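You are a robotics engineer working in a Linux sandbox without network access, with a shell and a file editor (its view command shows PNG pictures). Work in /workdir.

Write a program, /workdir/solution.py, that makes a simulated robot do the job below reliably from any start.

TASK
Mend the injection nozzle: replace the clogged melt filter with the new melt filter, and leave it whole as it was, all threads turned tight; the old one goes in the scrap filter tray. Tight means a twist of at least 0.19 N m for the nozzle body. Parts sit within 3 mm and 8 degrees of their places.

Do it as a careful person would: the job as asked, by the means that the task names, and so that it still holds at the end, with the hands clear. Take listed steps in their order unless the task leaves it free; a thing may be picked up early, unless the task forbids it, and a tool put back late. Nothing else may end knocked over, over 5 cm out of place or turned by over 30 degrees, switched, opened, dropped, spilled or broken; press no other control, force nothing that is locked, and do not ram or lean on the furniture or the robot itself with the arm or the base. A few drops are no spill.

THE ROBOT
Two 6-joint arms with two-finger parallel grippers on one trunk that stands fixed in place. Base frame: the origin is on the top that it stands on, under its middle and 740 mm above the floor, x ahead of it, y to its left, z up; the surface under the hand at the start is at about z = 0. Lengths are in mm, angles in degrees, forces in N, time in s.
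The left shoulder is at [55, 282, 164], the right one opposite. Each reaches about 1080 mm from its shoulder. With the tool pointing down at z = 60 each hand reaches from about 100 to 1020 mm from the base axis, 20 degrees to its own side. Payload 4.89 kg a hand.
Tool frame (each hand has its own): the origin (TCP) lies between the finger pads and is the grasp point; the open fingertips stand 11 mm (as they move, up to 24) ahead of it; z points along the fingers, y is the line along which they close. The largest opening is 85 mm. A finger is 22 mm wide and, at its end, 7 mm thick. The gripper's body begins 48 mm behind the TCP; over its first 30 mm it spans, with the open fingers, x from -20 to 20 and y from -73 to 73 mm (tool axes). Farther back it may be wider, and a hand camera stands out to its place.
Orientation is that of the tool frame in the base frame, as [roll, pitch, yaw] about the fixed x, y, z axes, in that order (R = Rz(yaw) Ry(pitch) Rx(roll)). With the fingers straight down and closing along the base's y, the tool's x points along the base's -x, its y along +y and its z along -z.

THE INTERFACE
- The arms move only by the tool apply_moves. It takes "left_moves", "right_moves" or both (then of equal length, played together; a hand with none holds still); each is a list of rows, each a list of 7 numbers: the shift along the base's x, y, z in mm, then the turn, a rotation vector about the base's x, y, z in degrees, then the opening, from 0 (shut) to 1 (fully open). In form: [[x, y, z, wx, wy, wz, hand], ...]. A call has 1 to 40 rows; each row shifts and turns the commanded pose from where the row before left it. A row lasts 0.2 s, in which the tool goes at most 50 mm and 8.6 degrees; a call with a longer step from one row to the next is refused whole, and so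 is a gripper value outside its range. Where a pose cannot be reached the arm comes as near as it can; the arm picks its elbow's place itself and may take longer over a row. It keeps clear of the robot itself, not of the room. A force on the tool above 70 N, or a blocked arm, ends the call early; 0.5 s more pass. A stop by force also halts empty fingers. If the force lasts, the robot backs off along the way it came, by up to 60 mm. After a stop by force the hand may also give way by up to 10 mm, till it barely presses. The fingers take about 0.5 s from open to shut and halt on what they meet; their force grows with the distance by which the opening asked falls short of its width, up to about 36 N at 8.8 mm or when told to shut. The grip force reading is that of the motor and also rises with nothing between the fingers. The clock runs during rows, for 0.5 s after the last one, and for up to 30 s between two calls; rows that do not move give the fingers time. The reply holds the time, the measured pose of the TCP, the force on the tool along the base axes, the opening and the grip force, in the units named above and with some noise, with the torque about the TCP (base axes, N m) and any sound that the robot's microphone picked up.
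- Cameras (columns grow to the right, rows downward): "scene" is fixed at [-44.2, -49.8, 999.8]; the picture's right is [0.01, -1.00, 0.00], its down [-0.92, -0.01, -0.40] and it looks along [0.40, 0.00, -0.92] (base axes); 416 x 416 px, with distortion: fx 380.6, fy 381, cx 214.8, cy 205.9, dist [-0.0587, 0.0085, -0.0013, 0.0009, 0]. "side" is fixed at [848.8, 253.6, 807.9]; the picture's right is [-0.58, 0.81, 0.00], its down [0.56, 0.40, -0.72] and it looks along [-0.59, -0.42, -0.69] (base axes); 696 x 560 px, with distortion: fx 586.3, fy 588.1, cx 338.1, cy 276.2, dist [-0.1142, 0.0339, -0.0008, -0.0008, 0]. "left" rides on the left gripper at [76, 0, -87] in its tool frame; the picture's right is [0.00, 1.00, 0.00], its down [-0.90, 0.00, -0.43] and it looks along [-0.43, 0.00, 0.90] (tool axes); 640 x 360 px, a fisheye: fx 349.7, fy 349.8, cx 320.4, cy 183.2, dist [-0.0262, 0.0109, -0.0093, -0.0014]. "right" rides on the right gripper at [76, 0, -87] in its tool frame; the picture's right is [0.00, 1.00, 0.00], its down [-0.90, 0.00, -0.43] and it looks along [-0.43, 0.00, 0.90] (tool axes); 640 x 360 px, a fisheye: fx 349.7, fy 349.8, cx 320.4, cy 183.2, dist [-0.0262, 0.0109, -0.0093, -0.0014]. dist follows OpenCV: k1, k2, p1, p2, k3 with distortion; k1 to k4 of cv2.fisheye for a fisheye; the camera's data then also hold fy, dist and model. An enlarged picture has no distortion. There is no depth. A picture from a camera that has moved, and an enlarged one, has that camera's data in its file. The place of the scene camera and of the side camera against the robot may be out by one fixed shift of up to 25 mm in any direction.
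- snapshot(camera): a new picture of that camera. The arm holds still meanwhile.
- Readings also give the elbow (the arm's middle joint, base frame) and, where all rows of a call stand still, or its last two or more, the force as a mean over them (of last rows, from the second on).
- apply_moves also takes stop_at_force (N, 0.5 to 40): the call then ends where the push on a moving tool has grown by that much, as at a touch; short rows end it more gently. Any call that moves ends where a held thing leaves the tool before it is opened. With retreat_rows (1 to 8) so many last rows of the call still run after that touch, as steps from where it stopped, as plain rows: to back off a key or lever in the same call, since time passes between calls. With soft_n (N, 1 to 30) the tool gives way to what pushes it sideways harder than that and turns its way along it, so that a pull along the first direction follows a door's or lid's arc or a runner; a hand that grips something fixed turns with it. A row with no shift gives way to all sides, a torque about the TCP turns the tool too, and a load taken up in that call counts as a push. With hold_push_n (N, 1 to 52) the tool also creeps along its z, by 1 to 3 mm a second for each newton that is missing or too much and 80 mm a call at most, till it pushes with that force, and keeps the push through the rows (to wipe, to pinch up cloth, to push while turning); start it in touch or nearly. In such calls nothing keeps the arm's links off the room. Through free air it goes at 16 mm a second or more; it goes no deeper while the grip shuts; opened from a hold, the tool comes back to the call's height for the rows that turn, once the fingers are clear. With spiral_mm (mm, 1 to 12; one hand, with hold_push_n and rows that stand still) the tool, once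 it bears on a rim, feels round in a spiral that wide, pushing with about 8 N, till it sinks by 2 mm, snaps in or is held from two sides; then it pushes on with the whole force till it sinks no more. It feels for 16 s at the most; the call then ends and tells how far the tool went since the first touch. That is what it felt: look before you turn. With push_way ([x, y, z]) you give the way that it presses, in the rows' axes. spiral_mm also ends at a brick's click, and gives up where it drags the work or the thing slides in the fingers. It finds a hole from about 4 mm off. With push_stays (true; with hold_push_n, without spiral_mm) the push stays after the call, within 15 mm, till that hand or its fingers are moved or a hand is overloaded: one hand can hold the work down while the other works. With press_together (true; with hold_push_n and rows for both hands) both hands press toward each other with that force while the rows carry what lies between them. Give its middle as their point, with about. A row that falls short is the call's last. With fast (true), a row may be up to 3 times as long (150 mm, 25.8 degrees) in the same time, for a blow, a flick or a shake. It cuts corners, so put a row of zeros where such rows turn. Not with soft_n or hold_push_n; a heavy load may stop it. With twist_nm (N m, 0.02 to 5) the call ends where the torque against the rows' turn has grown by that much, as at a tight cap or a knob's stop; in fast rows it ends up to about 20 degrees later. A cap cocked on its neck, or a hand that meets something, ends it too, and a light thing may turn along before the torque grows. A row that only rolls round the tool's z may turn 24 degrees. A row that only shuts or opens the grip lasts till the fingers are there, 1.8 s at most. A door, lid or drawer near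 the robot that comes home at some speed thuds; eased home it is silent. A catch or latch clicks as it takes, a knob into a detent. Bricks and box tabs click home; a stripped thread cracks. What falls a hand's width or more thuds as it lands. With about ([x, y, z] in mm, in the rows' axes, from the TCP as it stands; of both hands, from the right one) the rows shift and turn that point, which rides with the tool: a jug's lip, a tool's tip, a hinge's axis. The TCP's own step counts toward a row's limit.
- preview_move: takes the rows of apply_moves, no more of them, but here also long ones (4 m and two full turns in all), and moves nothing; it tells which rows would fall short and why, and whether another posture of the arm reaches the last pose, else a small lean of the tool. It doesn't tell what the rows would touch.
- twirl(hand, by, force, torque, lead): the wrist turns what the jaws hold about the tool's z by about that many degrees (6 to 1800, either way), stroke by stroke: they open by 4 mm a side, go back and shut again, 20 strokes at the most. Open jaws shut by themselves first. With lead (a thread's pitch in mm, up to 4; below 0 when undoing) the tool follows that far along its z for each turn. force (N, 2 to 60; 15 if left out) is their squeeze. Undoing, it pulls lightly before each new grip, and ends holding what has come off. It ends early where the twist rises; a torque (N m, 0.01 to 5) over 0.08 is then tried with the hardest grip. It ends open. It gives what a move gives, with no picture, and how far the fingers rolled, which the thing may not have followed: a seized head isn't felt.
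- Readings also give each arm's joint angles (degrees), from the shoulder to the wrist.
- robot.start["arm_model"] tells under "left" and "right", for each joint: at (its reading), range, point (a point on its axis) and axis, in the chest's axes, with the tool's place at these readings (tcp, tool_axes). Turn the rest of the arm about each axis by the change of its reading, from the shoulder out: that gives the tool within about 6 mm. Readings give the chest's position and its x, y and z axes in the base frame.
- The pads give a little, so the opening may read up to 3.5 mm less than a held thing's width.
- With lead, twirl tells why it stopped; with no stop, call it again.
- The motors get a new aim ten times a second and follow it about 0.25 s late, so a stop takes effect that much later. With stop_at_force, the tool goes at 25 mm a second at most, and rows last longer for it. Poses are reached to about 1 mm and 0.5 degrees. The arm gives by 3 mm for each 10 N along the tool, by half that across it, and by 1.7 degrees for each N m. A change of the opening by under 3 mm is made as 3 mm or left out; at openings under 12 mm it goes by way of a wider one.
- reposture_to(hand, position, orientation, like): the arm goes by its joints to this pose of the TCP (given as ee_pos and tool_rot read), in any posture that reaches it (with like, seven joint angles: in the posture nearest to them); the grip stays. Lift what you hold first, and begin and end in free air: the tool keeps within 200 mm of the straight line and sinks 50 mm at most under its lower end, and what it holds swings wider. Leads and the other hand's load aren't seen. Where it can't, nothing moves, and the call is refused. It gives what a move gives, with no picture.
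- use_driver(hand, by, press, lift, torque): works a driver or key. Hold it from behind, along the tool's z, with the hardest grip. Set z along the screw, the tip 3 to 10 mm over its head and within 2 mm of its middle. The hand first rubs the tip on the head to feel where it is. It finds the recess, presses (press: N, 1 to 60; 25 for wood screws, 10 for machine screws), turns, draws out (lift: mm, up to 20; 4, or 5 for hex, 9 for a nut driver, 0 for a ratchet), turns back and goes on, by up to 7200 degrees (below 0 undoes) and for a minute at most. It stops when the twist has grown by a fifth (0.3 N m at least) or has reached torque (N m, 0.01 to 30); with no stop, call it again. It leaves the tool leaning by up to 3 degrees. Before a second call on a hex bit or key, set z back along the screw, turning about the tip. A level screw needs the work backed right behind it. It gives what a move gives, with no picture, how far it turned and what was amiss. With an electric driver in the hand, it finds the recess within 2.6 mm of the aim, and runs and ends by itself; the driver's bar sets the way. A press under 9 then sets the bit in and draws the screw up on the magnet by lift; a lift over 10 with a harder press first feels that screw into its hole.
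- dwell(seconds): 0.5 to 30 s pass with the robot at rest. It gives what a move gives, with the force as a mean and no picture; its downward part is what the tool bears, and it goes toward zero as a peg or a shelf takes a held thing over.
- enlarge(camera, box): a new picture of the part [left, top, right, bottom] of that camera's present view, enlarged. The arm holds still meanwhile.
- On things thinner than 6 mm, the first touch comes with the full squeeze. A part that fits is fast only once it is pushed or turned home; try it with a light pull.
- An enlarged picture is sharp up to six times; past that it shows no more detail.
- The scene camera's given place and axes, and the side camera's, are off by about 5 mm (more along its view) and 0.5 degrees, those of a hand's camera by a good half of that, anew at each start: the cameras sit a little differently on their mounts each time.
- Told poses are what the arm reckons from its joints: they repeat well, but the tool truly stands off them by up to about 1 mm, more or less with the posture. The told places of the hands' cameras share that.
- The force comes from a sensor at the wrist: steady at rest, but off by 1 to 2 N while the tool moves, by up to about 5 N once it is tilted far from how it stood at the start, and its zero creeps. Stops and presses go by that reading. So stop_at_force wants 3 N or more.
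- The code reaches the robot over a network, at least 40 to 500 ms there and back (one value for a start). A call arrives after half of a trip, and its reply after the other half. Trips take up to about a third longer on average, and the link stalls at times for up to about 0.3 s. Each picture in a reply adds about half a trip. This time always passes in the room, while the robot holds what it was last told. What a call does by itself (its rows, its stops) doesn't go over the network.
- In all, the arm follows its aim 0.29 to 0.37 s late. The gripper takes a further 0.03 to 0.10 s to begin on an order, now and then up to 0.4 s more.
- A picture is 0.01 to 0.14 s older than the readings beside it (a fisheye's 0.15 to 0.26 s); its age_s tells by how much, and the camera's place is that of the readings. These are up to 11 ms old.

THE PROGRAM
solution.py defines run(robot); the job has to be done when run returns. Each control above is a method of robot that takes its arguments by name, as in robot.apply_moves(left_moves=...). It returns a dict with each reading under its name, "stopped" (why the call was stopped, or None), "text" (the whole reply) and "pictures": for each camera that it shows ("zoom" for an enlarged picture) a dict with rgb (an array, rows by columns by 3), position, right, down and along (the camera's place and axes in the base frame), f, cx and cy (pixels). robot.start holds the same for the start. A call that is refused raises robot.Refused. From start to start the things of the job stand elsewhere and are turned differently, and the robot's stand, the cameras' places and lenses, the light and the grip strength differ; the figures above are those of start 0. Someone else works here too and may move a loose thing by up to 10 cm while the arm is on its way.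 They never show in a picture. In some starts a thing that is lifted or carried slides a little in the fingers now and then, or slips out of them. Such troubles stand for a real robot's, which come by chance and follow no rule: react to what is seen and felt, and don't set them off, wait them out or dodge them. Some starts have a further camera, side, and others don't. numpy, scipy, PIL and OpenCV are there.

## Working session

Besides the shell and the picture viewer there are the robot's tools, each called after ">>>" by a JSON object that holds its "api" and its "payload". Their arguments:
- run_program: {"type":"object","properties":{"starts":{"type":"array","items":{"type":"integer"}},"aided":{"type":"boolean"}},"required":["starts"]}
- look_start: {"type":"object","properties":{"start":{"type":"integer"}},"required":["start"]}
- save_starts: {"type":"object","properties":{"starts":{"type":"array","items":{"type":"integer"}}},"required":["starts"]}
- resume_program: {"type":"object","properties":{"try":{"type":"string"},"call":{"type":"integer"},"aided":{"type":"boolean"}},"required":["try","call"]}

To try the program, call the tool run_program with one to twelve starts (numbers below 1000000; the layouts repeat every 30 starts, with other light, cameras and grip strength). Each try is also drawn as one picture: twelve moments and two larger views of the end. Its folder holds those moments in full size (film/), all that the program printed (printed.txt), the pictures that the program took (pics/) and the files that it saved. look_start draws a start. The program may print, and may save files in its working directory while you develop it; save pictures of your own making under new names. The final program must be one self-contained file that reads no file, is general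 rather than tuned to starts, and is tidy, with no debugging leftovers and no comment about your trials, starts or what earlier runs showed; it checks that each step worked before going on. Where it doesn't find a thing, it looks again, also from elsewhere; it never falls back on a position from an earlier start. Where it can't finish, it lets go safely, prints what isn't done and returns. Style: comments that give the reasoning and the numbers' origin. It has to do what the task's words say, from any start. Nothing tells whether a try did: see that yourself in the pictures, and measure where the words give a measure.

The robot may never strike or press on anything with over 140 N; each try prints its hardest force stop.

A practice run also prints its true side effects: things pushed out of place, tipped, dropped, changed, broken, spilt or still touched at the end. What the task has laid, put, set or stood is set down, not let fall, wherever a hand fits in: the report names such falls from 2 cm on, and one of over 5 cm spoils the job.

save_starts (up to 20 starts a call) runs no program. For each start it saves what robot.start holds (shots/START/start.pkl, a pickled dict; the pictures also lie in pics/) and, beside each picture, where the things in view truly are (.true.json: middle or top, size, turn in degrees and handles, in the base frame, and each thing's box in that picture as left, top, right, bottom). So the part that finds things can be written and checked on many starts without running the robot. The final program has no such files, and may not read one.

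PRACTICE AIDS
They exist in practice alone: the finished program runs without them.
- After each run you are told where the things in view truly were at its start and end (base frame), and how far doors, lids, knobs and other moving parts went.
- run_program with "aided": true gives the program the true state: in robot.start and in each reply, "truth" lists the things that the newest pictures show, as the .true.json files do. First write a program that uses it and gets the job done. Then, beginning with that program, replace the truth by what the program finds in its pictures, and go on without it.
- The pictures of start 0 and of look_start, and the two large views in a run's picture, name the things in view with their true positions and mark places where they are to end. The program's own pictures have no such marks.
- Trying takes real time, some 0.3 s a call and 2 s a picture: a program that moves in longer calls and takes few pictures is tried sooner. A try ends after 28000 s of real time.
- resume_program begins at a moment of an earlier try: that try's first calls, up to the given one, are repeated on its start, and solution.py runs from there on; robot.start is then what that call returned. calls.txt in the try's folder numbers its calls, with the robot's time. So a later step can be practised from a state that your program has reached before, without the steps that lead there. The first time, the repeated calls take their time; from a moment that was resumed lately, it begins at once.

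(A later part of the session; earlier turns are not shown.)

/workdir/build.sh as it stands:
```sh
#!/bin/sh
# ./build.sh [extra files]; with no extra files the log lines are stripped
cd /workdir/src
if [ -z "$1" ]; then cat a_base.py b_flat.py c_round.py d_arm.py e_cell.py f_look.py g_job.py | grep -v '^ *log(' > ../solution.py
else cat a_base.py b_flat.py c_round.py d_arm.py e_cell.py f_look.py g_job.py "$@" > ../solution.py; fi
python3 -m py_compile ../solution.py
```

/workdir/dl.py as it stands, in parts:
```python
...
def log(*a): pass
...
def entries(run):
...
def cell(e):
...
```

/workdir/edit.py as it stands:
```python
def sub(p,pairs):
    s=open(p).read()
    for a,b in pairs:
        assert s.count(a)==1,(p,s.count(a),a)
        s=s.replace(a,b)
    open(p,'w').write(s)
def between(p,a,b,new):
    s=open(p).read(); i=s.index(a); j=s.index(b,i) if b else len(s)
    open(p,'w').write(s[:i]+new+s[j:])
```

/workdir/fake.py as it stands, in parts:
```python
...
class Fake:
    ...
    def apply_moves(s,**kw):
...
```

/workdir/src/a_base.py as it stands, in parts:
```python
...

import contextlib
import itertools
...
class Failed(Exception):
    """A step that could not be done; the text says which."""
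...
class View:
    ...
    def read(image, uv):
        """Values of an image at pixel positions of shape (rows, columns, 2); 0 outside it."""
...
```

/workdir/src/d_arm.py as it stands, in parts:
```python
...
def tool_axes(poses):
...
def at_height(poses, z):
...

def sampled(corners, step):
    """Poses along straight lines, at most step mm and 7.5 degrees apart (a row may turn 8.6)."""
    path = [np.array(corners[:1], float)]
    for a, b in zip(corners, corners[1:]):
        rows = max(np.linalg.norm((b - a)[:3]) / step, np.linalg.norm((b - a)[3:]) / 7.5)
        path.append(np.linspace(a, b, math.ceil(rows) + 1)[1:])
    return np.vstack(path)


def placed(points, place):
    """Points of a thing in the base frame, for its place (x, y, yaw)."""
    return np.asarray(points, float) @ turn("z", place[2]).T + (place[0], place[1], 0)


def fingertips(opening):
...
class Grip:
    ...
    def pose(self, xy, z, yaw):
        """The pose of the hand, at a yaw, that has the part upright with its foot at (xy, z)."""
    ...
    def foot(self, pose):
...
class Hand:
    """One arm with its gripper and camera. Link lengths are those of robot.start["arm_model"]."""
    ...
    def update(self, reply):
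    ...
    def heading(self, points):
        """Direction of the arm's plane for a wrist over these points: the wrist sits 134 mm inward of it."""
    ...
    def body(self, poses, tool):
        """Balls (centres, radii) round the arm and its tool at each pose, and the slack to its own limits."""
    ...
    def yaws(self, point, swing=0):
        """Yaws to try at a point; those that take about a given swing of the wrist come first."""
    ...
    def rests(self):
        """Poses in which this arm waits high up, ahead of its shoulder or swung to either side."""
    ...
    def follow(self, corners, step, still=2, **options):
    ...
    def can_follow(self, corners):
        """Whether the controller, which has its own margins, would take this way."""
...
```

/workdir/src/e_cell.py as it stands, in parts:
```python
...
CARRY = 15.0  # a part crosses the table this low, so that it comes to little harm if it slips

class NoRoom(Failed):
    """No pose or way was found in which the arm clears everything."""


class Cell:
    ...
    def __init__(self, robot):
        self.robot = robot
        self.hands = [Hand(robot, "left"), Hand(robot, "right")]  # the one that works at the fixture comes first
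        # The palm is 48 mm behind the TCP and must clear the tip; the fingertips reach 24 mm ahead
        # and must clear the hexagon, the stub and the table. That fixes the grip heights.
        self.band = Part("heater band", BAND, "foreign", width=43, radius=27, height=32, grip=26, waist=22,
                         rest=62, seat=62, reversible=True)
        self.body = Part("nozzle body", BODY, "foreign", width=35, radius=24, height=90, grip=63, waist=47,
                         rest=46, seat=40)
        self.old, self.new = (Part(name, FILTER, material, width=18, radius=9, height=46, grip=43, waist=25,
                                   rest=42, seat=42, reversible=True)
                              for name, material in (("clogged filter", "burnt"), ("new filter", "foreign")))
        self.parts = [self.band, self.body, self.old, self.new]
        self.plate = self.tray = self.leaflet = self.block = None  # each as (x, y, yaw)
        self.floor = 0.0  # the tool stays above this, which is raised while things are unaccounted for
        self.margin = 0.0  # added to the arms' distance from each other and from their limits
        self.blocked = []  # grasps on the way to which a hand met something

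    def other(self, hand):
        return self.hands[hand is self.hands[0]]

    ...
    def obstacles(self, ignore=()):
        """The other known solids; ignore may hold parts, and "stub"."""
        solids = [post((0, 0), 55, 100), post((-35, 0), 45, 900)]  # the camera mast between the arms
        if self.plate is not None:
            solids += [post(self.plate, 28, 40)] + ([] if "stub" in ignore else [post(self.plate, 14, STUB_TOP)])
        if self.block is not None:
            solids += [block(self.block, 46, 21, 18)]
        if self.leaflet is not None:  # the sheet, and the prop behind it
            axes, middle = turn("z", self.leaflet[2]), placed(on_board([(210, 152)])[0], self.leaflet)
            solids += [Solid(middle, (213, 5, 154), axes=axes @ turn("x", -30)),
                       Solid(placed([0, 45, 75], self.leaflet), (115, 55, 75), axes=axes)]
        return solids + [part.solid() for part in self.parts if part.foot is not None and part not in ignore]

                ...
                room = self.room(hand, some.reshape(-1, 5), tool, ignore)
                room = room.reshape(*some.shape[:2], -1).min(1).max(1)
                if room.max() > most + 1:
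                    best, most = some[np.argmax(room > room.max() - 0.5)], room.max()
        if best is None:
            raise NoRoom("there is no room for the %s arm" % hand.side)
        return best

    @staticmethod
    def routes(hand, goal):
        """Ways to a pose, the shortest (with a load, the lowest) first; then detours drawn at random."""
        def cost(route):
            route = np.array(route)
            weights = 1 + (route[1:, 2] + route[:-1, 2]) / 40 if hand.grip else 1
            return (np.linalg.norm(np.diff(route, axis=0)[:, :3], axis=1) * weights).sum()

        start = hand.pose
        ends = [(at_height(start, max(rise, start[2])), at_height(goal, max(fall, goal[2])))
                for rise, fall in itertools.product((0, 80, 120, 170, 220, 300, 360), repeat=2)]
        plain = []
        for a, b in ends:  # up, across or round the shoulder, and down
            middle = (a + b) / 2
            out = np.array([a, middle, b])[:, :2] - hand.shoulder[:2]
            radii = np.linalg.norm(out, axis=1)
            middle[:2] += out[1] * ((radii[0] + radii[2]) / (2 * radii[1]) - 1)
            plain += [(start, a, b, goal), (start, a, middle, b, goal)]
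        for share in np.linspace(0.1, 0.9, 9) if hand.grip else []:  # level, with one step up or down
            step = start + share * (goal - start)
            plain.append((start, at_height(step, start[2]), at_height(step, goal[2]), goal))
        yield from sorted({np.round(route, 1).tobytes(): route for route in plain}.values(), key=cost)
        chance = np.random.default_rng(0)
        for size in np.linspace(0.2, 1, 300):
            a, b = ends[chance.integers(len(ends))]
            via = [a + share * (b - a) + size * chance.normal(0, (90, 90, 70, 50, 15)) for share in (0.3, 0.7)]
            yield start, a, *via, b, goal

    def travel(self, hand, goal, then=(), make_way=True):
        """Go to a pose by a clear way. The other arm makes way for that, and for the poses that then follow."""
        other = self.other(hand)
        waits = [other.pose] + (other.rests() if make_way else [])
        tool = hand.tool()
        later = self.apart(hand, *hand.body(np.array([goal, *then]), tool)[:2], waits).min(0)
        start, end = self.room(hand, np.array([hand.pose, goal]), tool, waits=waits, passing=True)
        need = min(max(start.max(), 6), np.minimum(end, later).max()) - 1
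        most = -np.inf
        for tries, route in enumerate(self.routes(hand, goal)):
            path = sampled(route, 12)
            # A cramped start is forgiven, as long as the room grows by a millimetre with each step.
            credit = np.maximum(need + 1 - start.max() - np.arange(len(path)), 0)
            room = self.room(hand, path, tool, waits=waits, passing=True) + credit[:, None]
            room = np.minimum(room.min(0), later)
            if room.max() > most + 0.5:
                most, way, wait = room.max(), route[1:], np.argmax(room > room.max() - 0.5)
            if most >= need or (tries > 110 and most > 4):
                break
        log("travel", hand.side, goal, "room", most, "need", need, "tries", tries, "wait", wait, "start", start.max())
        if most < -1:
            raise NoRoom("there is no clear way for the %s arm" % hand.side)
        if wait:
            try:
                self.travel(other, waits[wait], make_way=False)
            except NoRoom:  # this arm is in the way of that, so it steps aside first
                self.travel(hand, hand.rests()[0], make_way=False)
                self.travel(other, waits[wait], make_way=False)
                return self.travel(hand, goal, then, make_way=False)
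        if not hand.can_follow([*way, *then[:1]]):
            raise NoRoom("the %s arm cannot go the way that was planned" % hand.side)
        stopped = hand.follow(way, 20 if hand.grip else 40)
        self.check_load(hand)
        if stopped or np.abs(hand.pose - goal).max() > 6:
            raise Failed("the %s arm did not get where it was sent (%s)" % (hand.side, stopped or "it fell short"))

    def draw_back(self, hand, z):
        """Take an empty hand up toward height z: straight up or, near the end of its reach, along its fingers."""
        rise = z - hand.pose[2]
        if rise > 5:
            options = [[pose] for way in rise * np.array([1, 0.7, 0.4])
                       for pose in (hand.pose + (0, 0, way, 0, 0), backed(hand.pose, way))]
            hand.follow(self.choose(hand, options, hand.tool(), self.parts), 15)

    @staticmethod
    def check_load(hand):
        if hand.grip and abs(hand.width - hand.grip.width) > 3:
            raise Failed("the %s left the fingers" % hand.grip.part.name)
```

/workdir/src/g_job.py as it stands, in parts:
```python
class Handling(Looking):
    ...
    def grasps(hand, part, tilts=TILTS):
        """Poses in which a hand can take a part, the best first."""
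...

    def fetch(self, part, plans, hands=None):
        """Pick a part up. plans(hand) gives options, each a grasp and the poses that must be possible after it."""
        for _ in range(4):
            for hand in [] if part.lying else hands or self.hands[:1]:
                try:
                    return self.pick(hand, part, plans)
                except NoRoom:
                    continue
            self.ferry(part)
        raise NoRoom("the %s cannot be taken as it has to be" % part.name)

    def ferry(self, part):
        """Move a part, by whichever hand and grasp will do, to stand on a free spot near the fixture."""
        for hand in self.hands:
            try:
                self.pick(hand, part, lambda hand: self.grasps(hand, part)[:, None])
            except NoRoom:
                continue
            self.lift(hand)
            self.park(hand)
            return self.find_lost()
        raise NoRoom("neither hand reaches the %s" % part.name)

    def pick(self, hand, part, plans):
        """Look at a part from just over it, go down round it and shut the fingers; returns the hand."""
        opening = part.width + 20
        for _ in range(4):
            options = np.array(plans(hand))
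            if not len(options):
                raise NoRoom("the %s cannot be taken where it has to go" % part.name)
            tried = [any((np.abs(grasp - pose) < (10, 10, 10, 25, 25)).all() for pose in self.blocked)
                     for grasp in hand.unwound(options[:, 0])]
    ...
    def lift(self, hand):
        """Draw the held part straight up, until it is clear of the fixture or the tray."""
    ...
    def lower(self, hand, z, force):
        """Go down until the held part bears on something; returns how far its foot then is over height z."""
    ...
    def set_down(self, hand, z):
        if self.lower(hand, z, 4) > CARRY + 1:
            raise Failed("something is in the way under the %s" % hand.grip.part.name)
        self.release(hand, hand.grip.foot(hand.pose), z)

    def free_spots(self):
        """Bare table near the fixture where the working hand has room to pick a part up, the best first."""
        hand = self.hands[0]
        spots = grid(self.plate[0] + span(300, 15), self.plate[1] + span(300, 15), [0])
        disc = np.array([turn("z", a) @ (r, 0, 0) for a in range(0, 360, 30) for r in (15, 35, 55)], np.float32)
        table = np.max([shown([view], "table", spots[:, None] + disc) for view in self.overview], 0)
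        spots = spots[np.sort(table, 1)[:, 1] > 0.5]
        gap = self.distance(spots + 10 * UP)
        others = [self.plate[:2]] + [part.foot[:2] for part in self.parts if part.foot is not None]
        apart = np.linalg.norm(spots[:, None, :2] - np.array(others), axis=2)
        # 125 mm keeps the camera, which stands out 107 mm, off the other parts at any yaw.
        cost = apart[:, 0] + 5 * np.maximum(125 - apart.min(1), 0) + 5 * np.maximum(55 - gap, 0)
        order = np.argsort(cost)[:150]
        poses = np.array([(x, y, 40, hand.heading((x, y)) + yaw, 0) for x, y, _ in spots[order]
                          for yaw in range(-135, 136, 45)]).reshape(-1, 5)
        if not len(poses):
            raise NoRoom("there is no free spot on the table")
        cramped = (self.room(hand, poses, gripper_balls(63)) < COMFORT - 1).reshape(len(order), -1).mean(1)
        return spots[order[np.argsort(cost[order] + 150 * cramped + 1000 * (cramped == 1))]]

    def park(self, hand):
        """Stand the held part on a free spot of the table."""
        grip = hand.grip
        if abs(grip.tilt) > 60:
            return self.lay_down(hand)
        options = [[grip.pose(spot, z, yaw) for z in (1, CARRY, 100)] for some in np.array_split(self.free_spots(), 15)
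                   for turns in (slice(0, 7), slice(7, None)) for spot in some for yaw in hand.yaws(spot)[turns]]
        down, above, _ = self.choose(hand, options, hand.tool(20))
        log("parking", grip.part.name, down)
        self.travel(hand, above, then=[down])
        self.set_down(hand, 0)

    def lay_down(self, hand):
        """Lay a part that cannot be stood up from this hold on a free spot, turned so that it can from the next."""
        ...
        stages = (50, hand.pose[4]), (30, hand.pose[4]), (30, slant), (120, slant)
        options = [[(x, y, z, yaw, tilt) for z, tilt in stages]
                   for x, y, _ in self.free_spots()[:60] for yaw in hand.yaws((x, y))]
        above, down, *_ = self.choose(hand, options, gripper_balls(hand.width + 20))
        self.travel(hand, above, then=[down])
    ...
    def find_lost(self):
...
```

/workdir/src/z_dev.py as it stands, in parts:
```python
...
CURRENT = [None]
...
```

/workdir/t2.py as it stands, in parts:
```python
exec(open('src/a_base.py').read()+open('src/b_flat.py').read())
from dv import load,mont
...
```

```bash
cd /workdir && cp src/e_cell.py /tmp/e_cell_old.py && python3 - <<'EOF'
from edit import sub, between
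between('src/d_arm.py','def sampled(corners, step):','def placed(','''def sampled(corners, step):
    """Poses along straight lines, at most step mm and 7.5 degrees apart (a row may turn 8.6).

    Each corner comes twice, which gives the lagging arm time not to cut it.
    """
    path = [np.array(corners[:1], float)]
    for a, b in zip(corners, corners[1:]):
        rows = math.ceil(max(np.linalg.norm((b - a)[:3]) / step, np.linalg.norm((b - a)[3:]) / 7.5))
        if rows:
            path.append(np.linspace(a, b, rows + 1)[len(path) == 1:])
    return np.vstack(path)


''')
between('src/e_cell.py','''    @staticmethod
    def routes(hand, goal):''','    def draw_back(','''    @staticmethod
    def routes(hand, goal):
        """Plain ways to a pose, the shortest (with a load, the lowest) first."""
        def cost(route):
            weights = 1 + (route[1:, 2] + route[:-1, 2]) / 40 if hand.grip else 1
            return (np.linalg.norm(np.diff(route, axis=0)[:, :3], axis=1) * weights).sum()

        start, plain = hand.pose, []
        for rise, fall in itertools.product((0, 80, 120, 170, 220, 300, 360), repeat=2):
            a, b = at_height(start, max(rise, start[2])), at_height(goal, max(fall, goal[2]))
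            middle = (a + b) / 2
            out = np.array([a, middle, b])[:, :2] - hand.shoulder[:2]
            radii = np.linalg.norm(out, axis=1)
            middle[:2] += out[1] * ((radii[0] + radii[2]) / (2 * radii[1]) - 1)
            plain += [(start, a, b, goal), (start, a, middle, b, goal)]  # up, across or round the shoulder, and down
        for share in np.linspace(0.1, 0.9, 9) if hand.grip else []:  # level, with one step up or down
            step = start + share * (goal - start)
            plain.append((start, at_height(step, start[2]), at_height(step, goal[2]), goal))
        return sorted({np.round(route, 1).tobytes(): np.array(route) for route in plain}.values(), key=cost)

    def find_way(self, hand, goal, then, waits):
        """The corners of a clear way to a pose, and which of waits the other arm has to be at meanwhile."""
        tool = hand.tool()
        later = self.apart(hand, *hand.body(np.array([goal, *then]), tool)[:2], waits).min(0)
        start, end = self.room(hand, np.array([hand.pose, goal]), tool, waits=waits, passing=True).max(1)
        if min(end, later.max()) < -1:
            raise NoRoom("there is no room for the %s arm" % hand.side)
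        need = max(min(start, end) - 1, 7)
        later += max(need + 1 - later.max(), 0)

        def judge(route):
            path = sampled(route, 12)
            # A cramped start or end is forgiven, as long as the room grows by a millimetre with each step from it.
            steps = np.arange(len(path))[:, None]
            credit = np.maximum(need + 1 - np.minimum(start + steps, end + steps[::-1]), 0)
            room = np.vstack([self.room(hand, path, tool, waits=waits, passing=True) + credit, later])
            lack = np.maximum(need - room, 0)
            lack = lack.max(0) + 0.1 * lack.sum(0)
            wait = np.argmax(lack < lack.min() + 0.5)
            return Way(lack[wait], room[:, wait].min(), route, wait)

        best, plain, chance = None, self.routes(hand, goal), np.random.default_rng(0)
        for tries in range(len(plain) + 400):
            if tries < len(plain):
                route = plain[tries]
            else:  # give the best so far one more corner, and shift some of its corners at random
                at = chance.integers(1, len(best.corners))
                route = (np.insert(best.corners, at, best.corners[at - 1:at + 1].mean(0), 0) if len(best.corners) < 9
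                         else best.corners.copy())
                first, last = np.sort(chance.integers(1, len(route) - 1, 2))
                route[first:last + 1] += chance.normal(0, (60, 60, 60, 40, 15)) * chance.random(5) ** 2
            way = judge(route)
            best = way if best is None or way.lack < 0.98 * best.lack - 0.2 else best
            if best.lack < 0.5 or tries > len(plain) + 120 and best.room > 7:
                break
        log("travel", hand.side, goal, "room", best.room, "need", need, "tries", tries, "wait", best.wait, "start", start)
        if best.room < 4:  # what the arm's own errors take
            raise NoRoom("there is no clear way for the %s arm" % hand.side)
        return best.corners[1:], best.wait

    def travel(self, hand, goal, then=(), make_way=True):
        """Go to a pose by a clear way. The other arm makes way for that, and for the poses that then follow."""
        other = self.other(hand)
        waits = [other.pose] + (other.rests() if make_way else [])
        way, wait = self.find_way(hand, goal, then, waits)
        if wait:
            try:
                self.travel(other, waits[wait], make_way=False)
            except NoRoom:  # this arm is in the way of that, so it steps aside first
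                self.travel(hand, hand.rests()[0], make_way=False)
                self.travel(other, waits[wait], make_way=False)
                return self.travel(hand, goal, then, make_way=False)
        if not hand.can_follow([*way, *then[:1]]):
            raise NoRoom("the %s arm cannot go the way that was planned" % hand.side)
        stopped = hand.follow(way, 20 if hand.grip else 40, **self.caution)
        self.check_load(hand)
        if stopped:  # something is not where it was thought to be, so from now on the arms feel their way
            self.caution = {"stop_at_force": 12}
        if stopped or np.abs(hand.pose - goal).max() > 6:
            raise Failed("the %s arm did not get where it was sent (%s)" % (hand.side, stopped or "it fell short"))

''')
sub('src/e_cell.py',[
('''class NoRoom(Failed):''','''Way = collections.namedtuple("Way", "lack room corners wait")


class NoRoom(Failed):'''),
('''        self.blocked = []  # grasps on the way to which a hand met something
''','''        self.blocked = []  # grasps on the way to which a hand met something
        self.spurned = []  # spots of the table that turned out to be no good for a part
        self.caution = {}
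'''),
('''        if self.leaflet is not None:  # the sheet, and the prop behind it
''','''        if self.leaflet is not None:  # the sheet, grown by the 7 mm that its corners may be off, and its prop
'''),
('(213, 5, 154), axes=axes @','(217, 9, 159), axes=axes @'),
])
sub('src/e_cell.py',[('slips\n\n\nWay','slips\n\nWay')])
sub('src/a_base.py',[('import contextlib','import collections\nimport contextlib')])
between('src/g_job.py','    def fetch(self, part','    def pick(self','''    def fetch(self, part, plans, hands=None):
        """Pick a part up. plans(hand) gives options, each a grasp and the poses that must be possible after it."""
        hands = hands or self.hands[:1]
        for _ in range(4):
            for hand in [] if part.lying else hands:
                with contextlib.suppress(NoRoom):
                    return self.pick(hand, part, plans)
            takers = [(hand, option[-1][4]) for hand in hands for option in plans(hand)]
            if not takers:
                break
            self.ferry(part, *takers[0])
        raise NoRoom("the %s cannot be taken as it has to be" % part.name)

    def ferry(self, part, taker, tilt):
        """Move a part, by whichever hand and grasp will do, to stand where a hand can take it at a tilt."""
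        if not part.lying:
            self.spurned.append(part.foot)
        for hand in self.hands:
            try:
                self.pick(hand, part, lambda hand: self.grasps(hand, part)[:, None])
            except NoRoom:
                continue
            self.lift(hand)
            self.park(hand, taker, tilt)
            return self.find_lost()
        raise NoRoom("neither hand reaches the %s" % part.name)

''')
sub('src/g_job.py',[
('''        if self.lower(hand, z, 4) > CARRY + 1:
''','''        if self.lower(hand, z, 4) > CARRY + 1:
            self.spurned.append(hand.pose)
'''),
('''    def free_spots(self):
        """Bare table near the fixture where the working hand has room to pick a part up, the best first."""
        hand = self.hands[0]
''','''    def free_spots(self, hand, tilt):
        """Bare table near the fixture where a hand has room to pick a part up at a tilt, the best first."""
'''),
('''        others = [self.plate[:2]] + [part.foot[:2] for part in self.parts if part.foot is not None]
        apart = np.linalg.norm(spots[:, None, :2] - np.array(others), axis=2)
''','''        others = [self.plate, *self.spurned] + [part.foot for part in self.parts if part.foot is not None]
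        apart = np.linalg.norm(spots[:, None, :2] - [place[:2] for place in others], axis=2)
'''),
('''hand.heading((x, y)) + yaw, 0) for x, y, _ in spots[order]
                          for yaw in range(-135, 136, 45)])''','''hand.heading((x, y)) + yaw, tilt) for x, y, _ in spots[order]
                          for yaw in range(-150, 151, 30)])'''),
('''    def park(self, hand):
        """Stand the held part on a free spot of the table."""
        grip = hand.grip
        if abs(grip.tilt) > 60:
            return self.lay_down(hand)
        options = [[grip.pose(spot, z, yaw) for z in (1, CARRY, 100)] for some in np.array_split(self.free_spots(), 15)
''','''    def park(self, hand, taker=None, tilt=0):
        """Stand the held part on a free spot of the table, for the working hand or another taker."""
        grip, spots = hand.grip, self.free_spots(taker or self.hands[0], tilt)
        if abs(grip.tilt) > 60:
            return self.lay_down(hand, spots[:60])
        options = [[grip.pose(spot, z, yaw) for z in (1, CARRY, 100)] for some in np.array_split(spots, 15)
'''),
('def lay_down(self, hand):','def lay_down(self, hand, spots):'),
('''        options = [[(x, y, z, yaw, tilt) for z, tilt in stages]
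                   for x, y, _ in self.free_spots()[:60] for yaw in hand.yaws((x, y))]
''','''        options = [[(x, y, z, yaw, tilt) for z, tilt in stages] for x, y, _ in spots for yaw in hand.yaws((x, y))]
'''),
])
EOF
cat > v7.py <<'EOF'
from dl import *
import dl,time,re
L=entries('runs/029_start125')
E={e['n']:e for e in L}
lines=open('runs/029_start125/log.txt').read().split('\n')
for l in lines:
    m=re.match(r'#(\d+) t=\d+ travel left \[(.*?)\] room (\S+) need \S+ tries (\d+)',l)
    if m and int(m[1]) in E and int(m[4])>100 and E[int(m[1])]['side']=='left':
        e=E[int(m[1])]; j=cell(e); j.floor=100
        h=j.hands[0]; h.pose=e['pose'].copy(); h.axes=e['axes']; h.width=e['width']; h.opening=min(e['width'],85)
        o=j.hands[1]; o.pose=np.array([530,-286,440,0,0.]); o.axes=tool_axes(o.pose)
        goal=np.array(m[2].split(),float); out=[]; dl.log=lambda *a: out.append(a); t=time.time()
        try: way,wait=j.find_way(h,goal,(),[o.pose]+o.rests()); r='ok %d corners %d rows'%(len(way),len(sampled([h.pose,*way],40)))
        except NoRoom as x: r=str(x)
        print(m[1],'old room',m[3],'| new',[np.round(x,1) for x in out[0][4:9:2]] if out else None,r,'%.1fs'%(time.time()-t))
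EOF
python3 v7.py
```

```text
94 old room -25.57 | new [np.float64(12.0), np.float64(11.0), np.int64(92)] ok 8 corners 57 rows 1.4s
113 old room 11.11 | new [np.float64(12.0), np.float64(11.0), np.int64(58)] ok 6 corners 40 rows 0.6s
116 old room 10.31 | new [np.float64(12.0), np.float64(11.0), np.int64(80)] ok 8 corners 56 rows 1.1s
137 old room 6.70 | new [np.float64(10.8), np.float64(11.0), np.int64(103)] ok 8 corners 52 rows 1.2s
146 old room -0.95 | new [np.float64(12.0), np.float64(11.0), np.int64(60)] ok 7 corners 37 rows 0.5s
152 old room -17.14 | new [np.float64(12.0), np.float64(11.0), np.int64(55)] ok 8 corners 46 rows 0.5s
178 old room 9.63 | new [np.float64(11.8), np.float64(11.0), np.int64(58)] ok 6 corners 47 rows 0.7s
193 old room -43.17 | new [np.float64(12.0), np.float64(11.0), np.int64(112)] ok 8 corners 56 rows 1.6s
236 old room 3.32 | new [np.float64(8.0), np.int64(7), np.int64(214)] ok 8 corners 58 rows 3.8s
242 old room -0.21 | new [np.float64(9.6), np.float64(8.6), np.int64(63)] ok 8 corners 53 rows 0.8s
255 old room 5.49 | new [np.float64(11.5), np.float64(11.0), np.int64(85)] ok 8 corners 43 rows 0.7s
264 old room 7.71 | new [np.float64(10.6), np.float64(11.0), np.int64(57)] ok 8 corners 51 rows 0.6s
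282 old room 2.15 | new [np.float64(11.5), np.float64(11.0), np.int64(85)] ok 8 corners 43 rows 0.8s
288 old room 6.35 | new [np.float64(10.8), np.float64(11.0), np.int64(103)] ok 8 corners 52 rows 1.1s
309 old room 2.89 | new [np.float64(11.9), np.float64(10.9), np.int64(83)] ok 8 corners 51 rows 1.0s
315 old room -13.86 | new [np.float64(11.4), np.float64(11.0), np.int64(118)] ok 8 corners 58 rows 1.4s
```

```bash
cd /workdir && cat fakeall.py; (python3 fakeall.py 0 > /tmp/f0.txt 2>&1 & python3 fakeall.py 1 > /tmp/f1.txt 2>&1; wait); cat /tmp/f0.txt /tmp/f1.txt | cut -c1-200
cat > src/z_drop.py <<'EOF'


# ---- practice only: let each part go once in mid-carry, to exercise the recovery
_send = Hand.send
DROP = {}
def _send2(self, steps, still=0, **options):
    by = [f.name for f in traceback.extract_stack()[-5:-1]]
    if self.grip and ('lift' in by or 'travel' in by):
        if not DROP:
            rng = np.random.default_rng(int(np.asarray(self.robot.start['pictures']['scene']['rgb']).sum()))
            for step in ('take_off_band', 'take_off_body', 'scrap_old_filter', 'fit_new_filter', 'screw_on_body', 'slide_on_band'):
                DROP[step] = int(rng.integers(3, 30 if step == 'take_off_band' else 22))
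            DROP[rng.choice(['take_off_band', 'slide_on_band'])] = DROP[rng.choice(['take_off_body', 'screw_on_body'])] = 10 ** 6
        k = DROP[CURRENT[0]]
        if k < len(steps):
            DROP[CURRENT[0]] = 10 ** 6
            rows = self.rows(list(steps[:k + 1]) + [np.zeros(6)] * 6)[-40:]
            for r in rows[-7:-3]: r[6] = (self.width + 12) / 85
            name = self.grip.part.name
            self.update(self.robot.apply_moves(**{self.side + '_moves': rows}))
            if abs(self.width - self.grip.width) <= 3:
                log('LETGO', name, 'kept'); return _send(self, steps[k + 1:], still, **options)
            log('LETGO', name, self.grip.foot(self.pose), self.width)
            return 'let go'
        DROP[CURRENT[0]] -= len(steps)
    return _send(self, steps, still, **options)
Hand.send = _send2
_run3 = run
def run(robot):
    DROP.clear(); _run3(robot)
EOF
./build.sh z_dev.py z_drop.py
```

```text
import sys
sys.argv,args=sys.argv[:1],sys.argv[1:]
import fake
for n in range(int(args[0]),30,2): fake.one(n)
0  ok left rows 1023 cpu 9 min room 9 max tries 17 waits 0 tilts [0, 0, 0, 10, 0, 0] []
2  ok left rows 989 cpu 9 min room 9 max tries 14 waits 0 tilts [0, 0, 0, 0, 0, 0] []
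4  ok left rows 986 cpu 10 min room 9 max tries 20 waits 0 tilts [0, 0, 0, 0, 0, 0] []
6  ok left rows 997 cpu 10 min room 8 max tries 18 waits 0 tilts [0, 0, 0, 20, 0, 0] []
8  ok left rows 1011 cpu 10 min room 9 max tries 20 waits 1 tilts [0, 0, 0, 0, 0, 0] []
10  ok left rows 1003 cpu 10 min room 9 max tries 20 waits 1 tilts [0, 0, 0, 0, 0, 0] []
12  ok left rows 1050 cpu 10 min room 9 max tries 20 waits 1 tilts [0, 0, 0, 0, 0, 0] []
14  ok left rows 1010 cpu 10 min room 9 max tries 19 waits 1 tilts [0, 0, 0, 0, 0, 0] []
16  ok left rows 988 cpu 10 min room 9 max tries 18 waits 0 tilts [0, 0, 0, 0, 0, 0] []
18  ok left rows 1043 cpu 10 min room 9 max tries 65 waits 1 tilts [0, 0, 0, 0, 0, 0] []
20  ok left rows 1025 cpu 10 min room 9 max tries 19 waits 1 tilts [0, 0, 0, 0, 0, 0] []
22  ok left rows 987 cpu 9 min room 9 max tries 20 waits 0 tilts [0, 0, 0, 0, 0, 0] []
24  ok left rows 989 cpu 9 min room 9 max tries 18 waits 0 tilts [0, 0, 0, 0, 0, 0] []
26  ok left rows 985 cpu 10 min room 9 max tries 19 waits 0 tilts [0, 0, 0, 0, 0, 0] []
28  ok left rows 992 cpu 9 min room 9 max tries 17 waits 0 tilts [0, 0, 0, 0, 0, 0] []
1  ok left rows 993 cpu 10 min room 9 max tries 20 waits 0 tilts [0, 0, 0, 0, 0, 0] []
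3  ok left rows 982 cpu 10 min room 9 max tries 20 waits 0 tilts [0, 0, 0, 10, 0, 0] []
5  ok left rows 1079 cpu 12 min room 9 max tries 27 waits 1 tilts [0, 0, 40, 0, 0, 0] []
7  ok left rows 1032 cpu 11 min room 9 max tries 20 waits 0 tilts [0, 0, 50, 10, 0, 0] []
9  ok left rows 983 cpu 10 min room 9 max tries 17 waits 0 tilts [0, 0, 0, 0, 0, 0] []
11  ok left rows 1056 cpu 11 min room 9 max tries 18 waits 2 tilts [0, 0, 30, 10, 0, 0] []
13  ok left rows 1007 cpu 10 min room 9 max tries 14 waits 0 tilts [0, 0, 50, 10, 0, 0] []
15  ok left rows 1050 cpu 12 min room 9 max tries 14 waits 1 tilts [0, 0, 40, 0, 0, 0] []
17  ok left rows 1015 cpu 10 min room 9 max tries 20 waits 0 tilts [0, 0, 0, 0, 0, 0] []
19  ok left rows 989 cpu 9 min room 8 max tries 18 waits 1 tilts [0, 0, 0, 20, 0, 0] []
21  ok left rows 993 cpu 9 min room 8 max tries 20 waits 0 tilts [0, 0, 0, 20, 0, 0] []
23  ok left rows 1035 cpu 9 min room 9 max tries 18 waits 0 tilts [0, 0, 0, 10, 0, 0] []
25  ok left rows 1049 cpu 10 min room 9 max tries 18 waits 4 tilts [0, 0, 0, 20, 0, 0] []
27  ok left rows 990 cpu 10 min room 9 max tries 20 waits 1 tilts [0, 0, 0, 0, 0, 0] []
29  ok left rows 996 cpu 10 min room 9 max tries 18 waits 1 tilts [0, 0, 0, 0, 0, 0] []
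```

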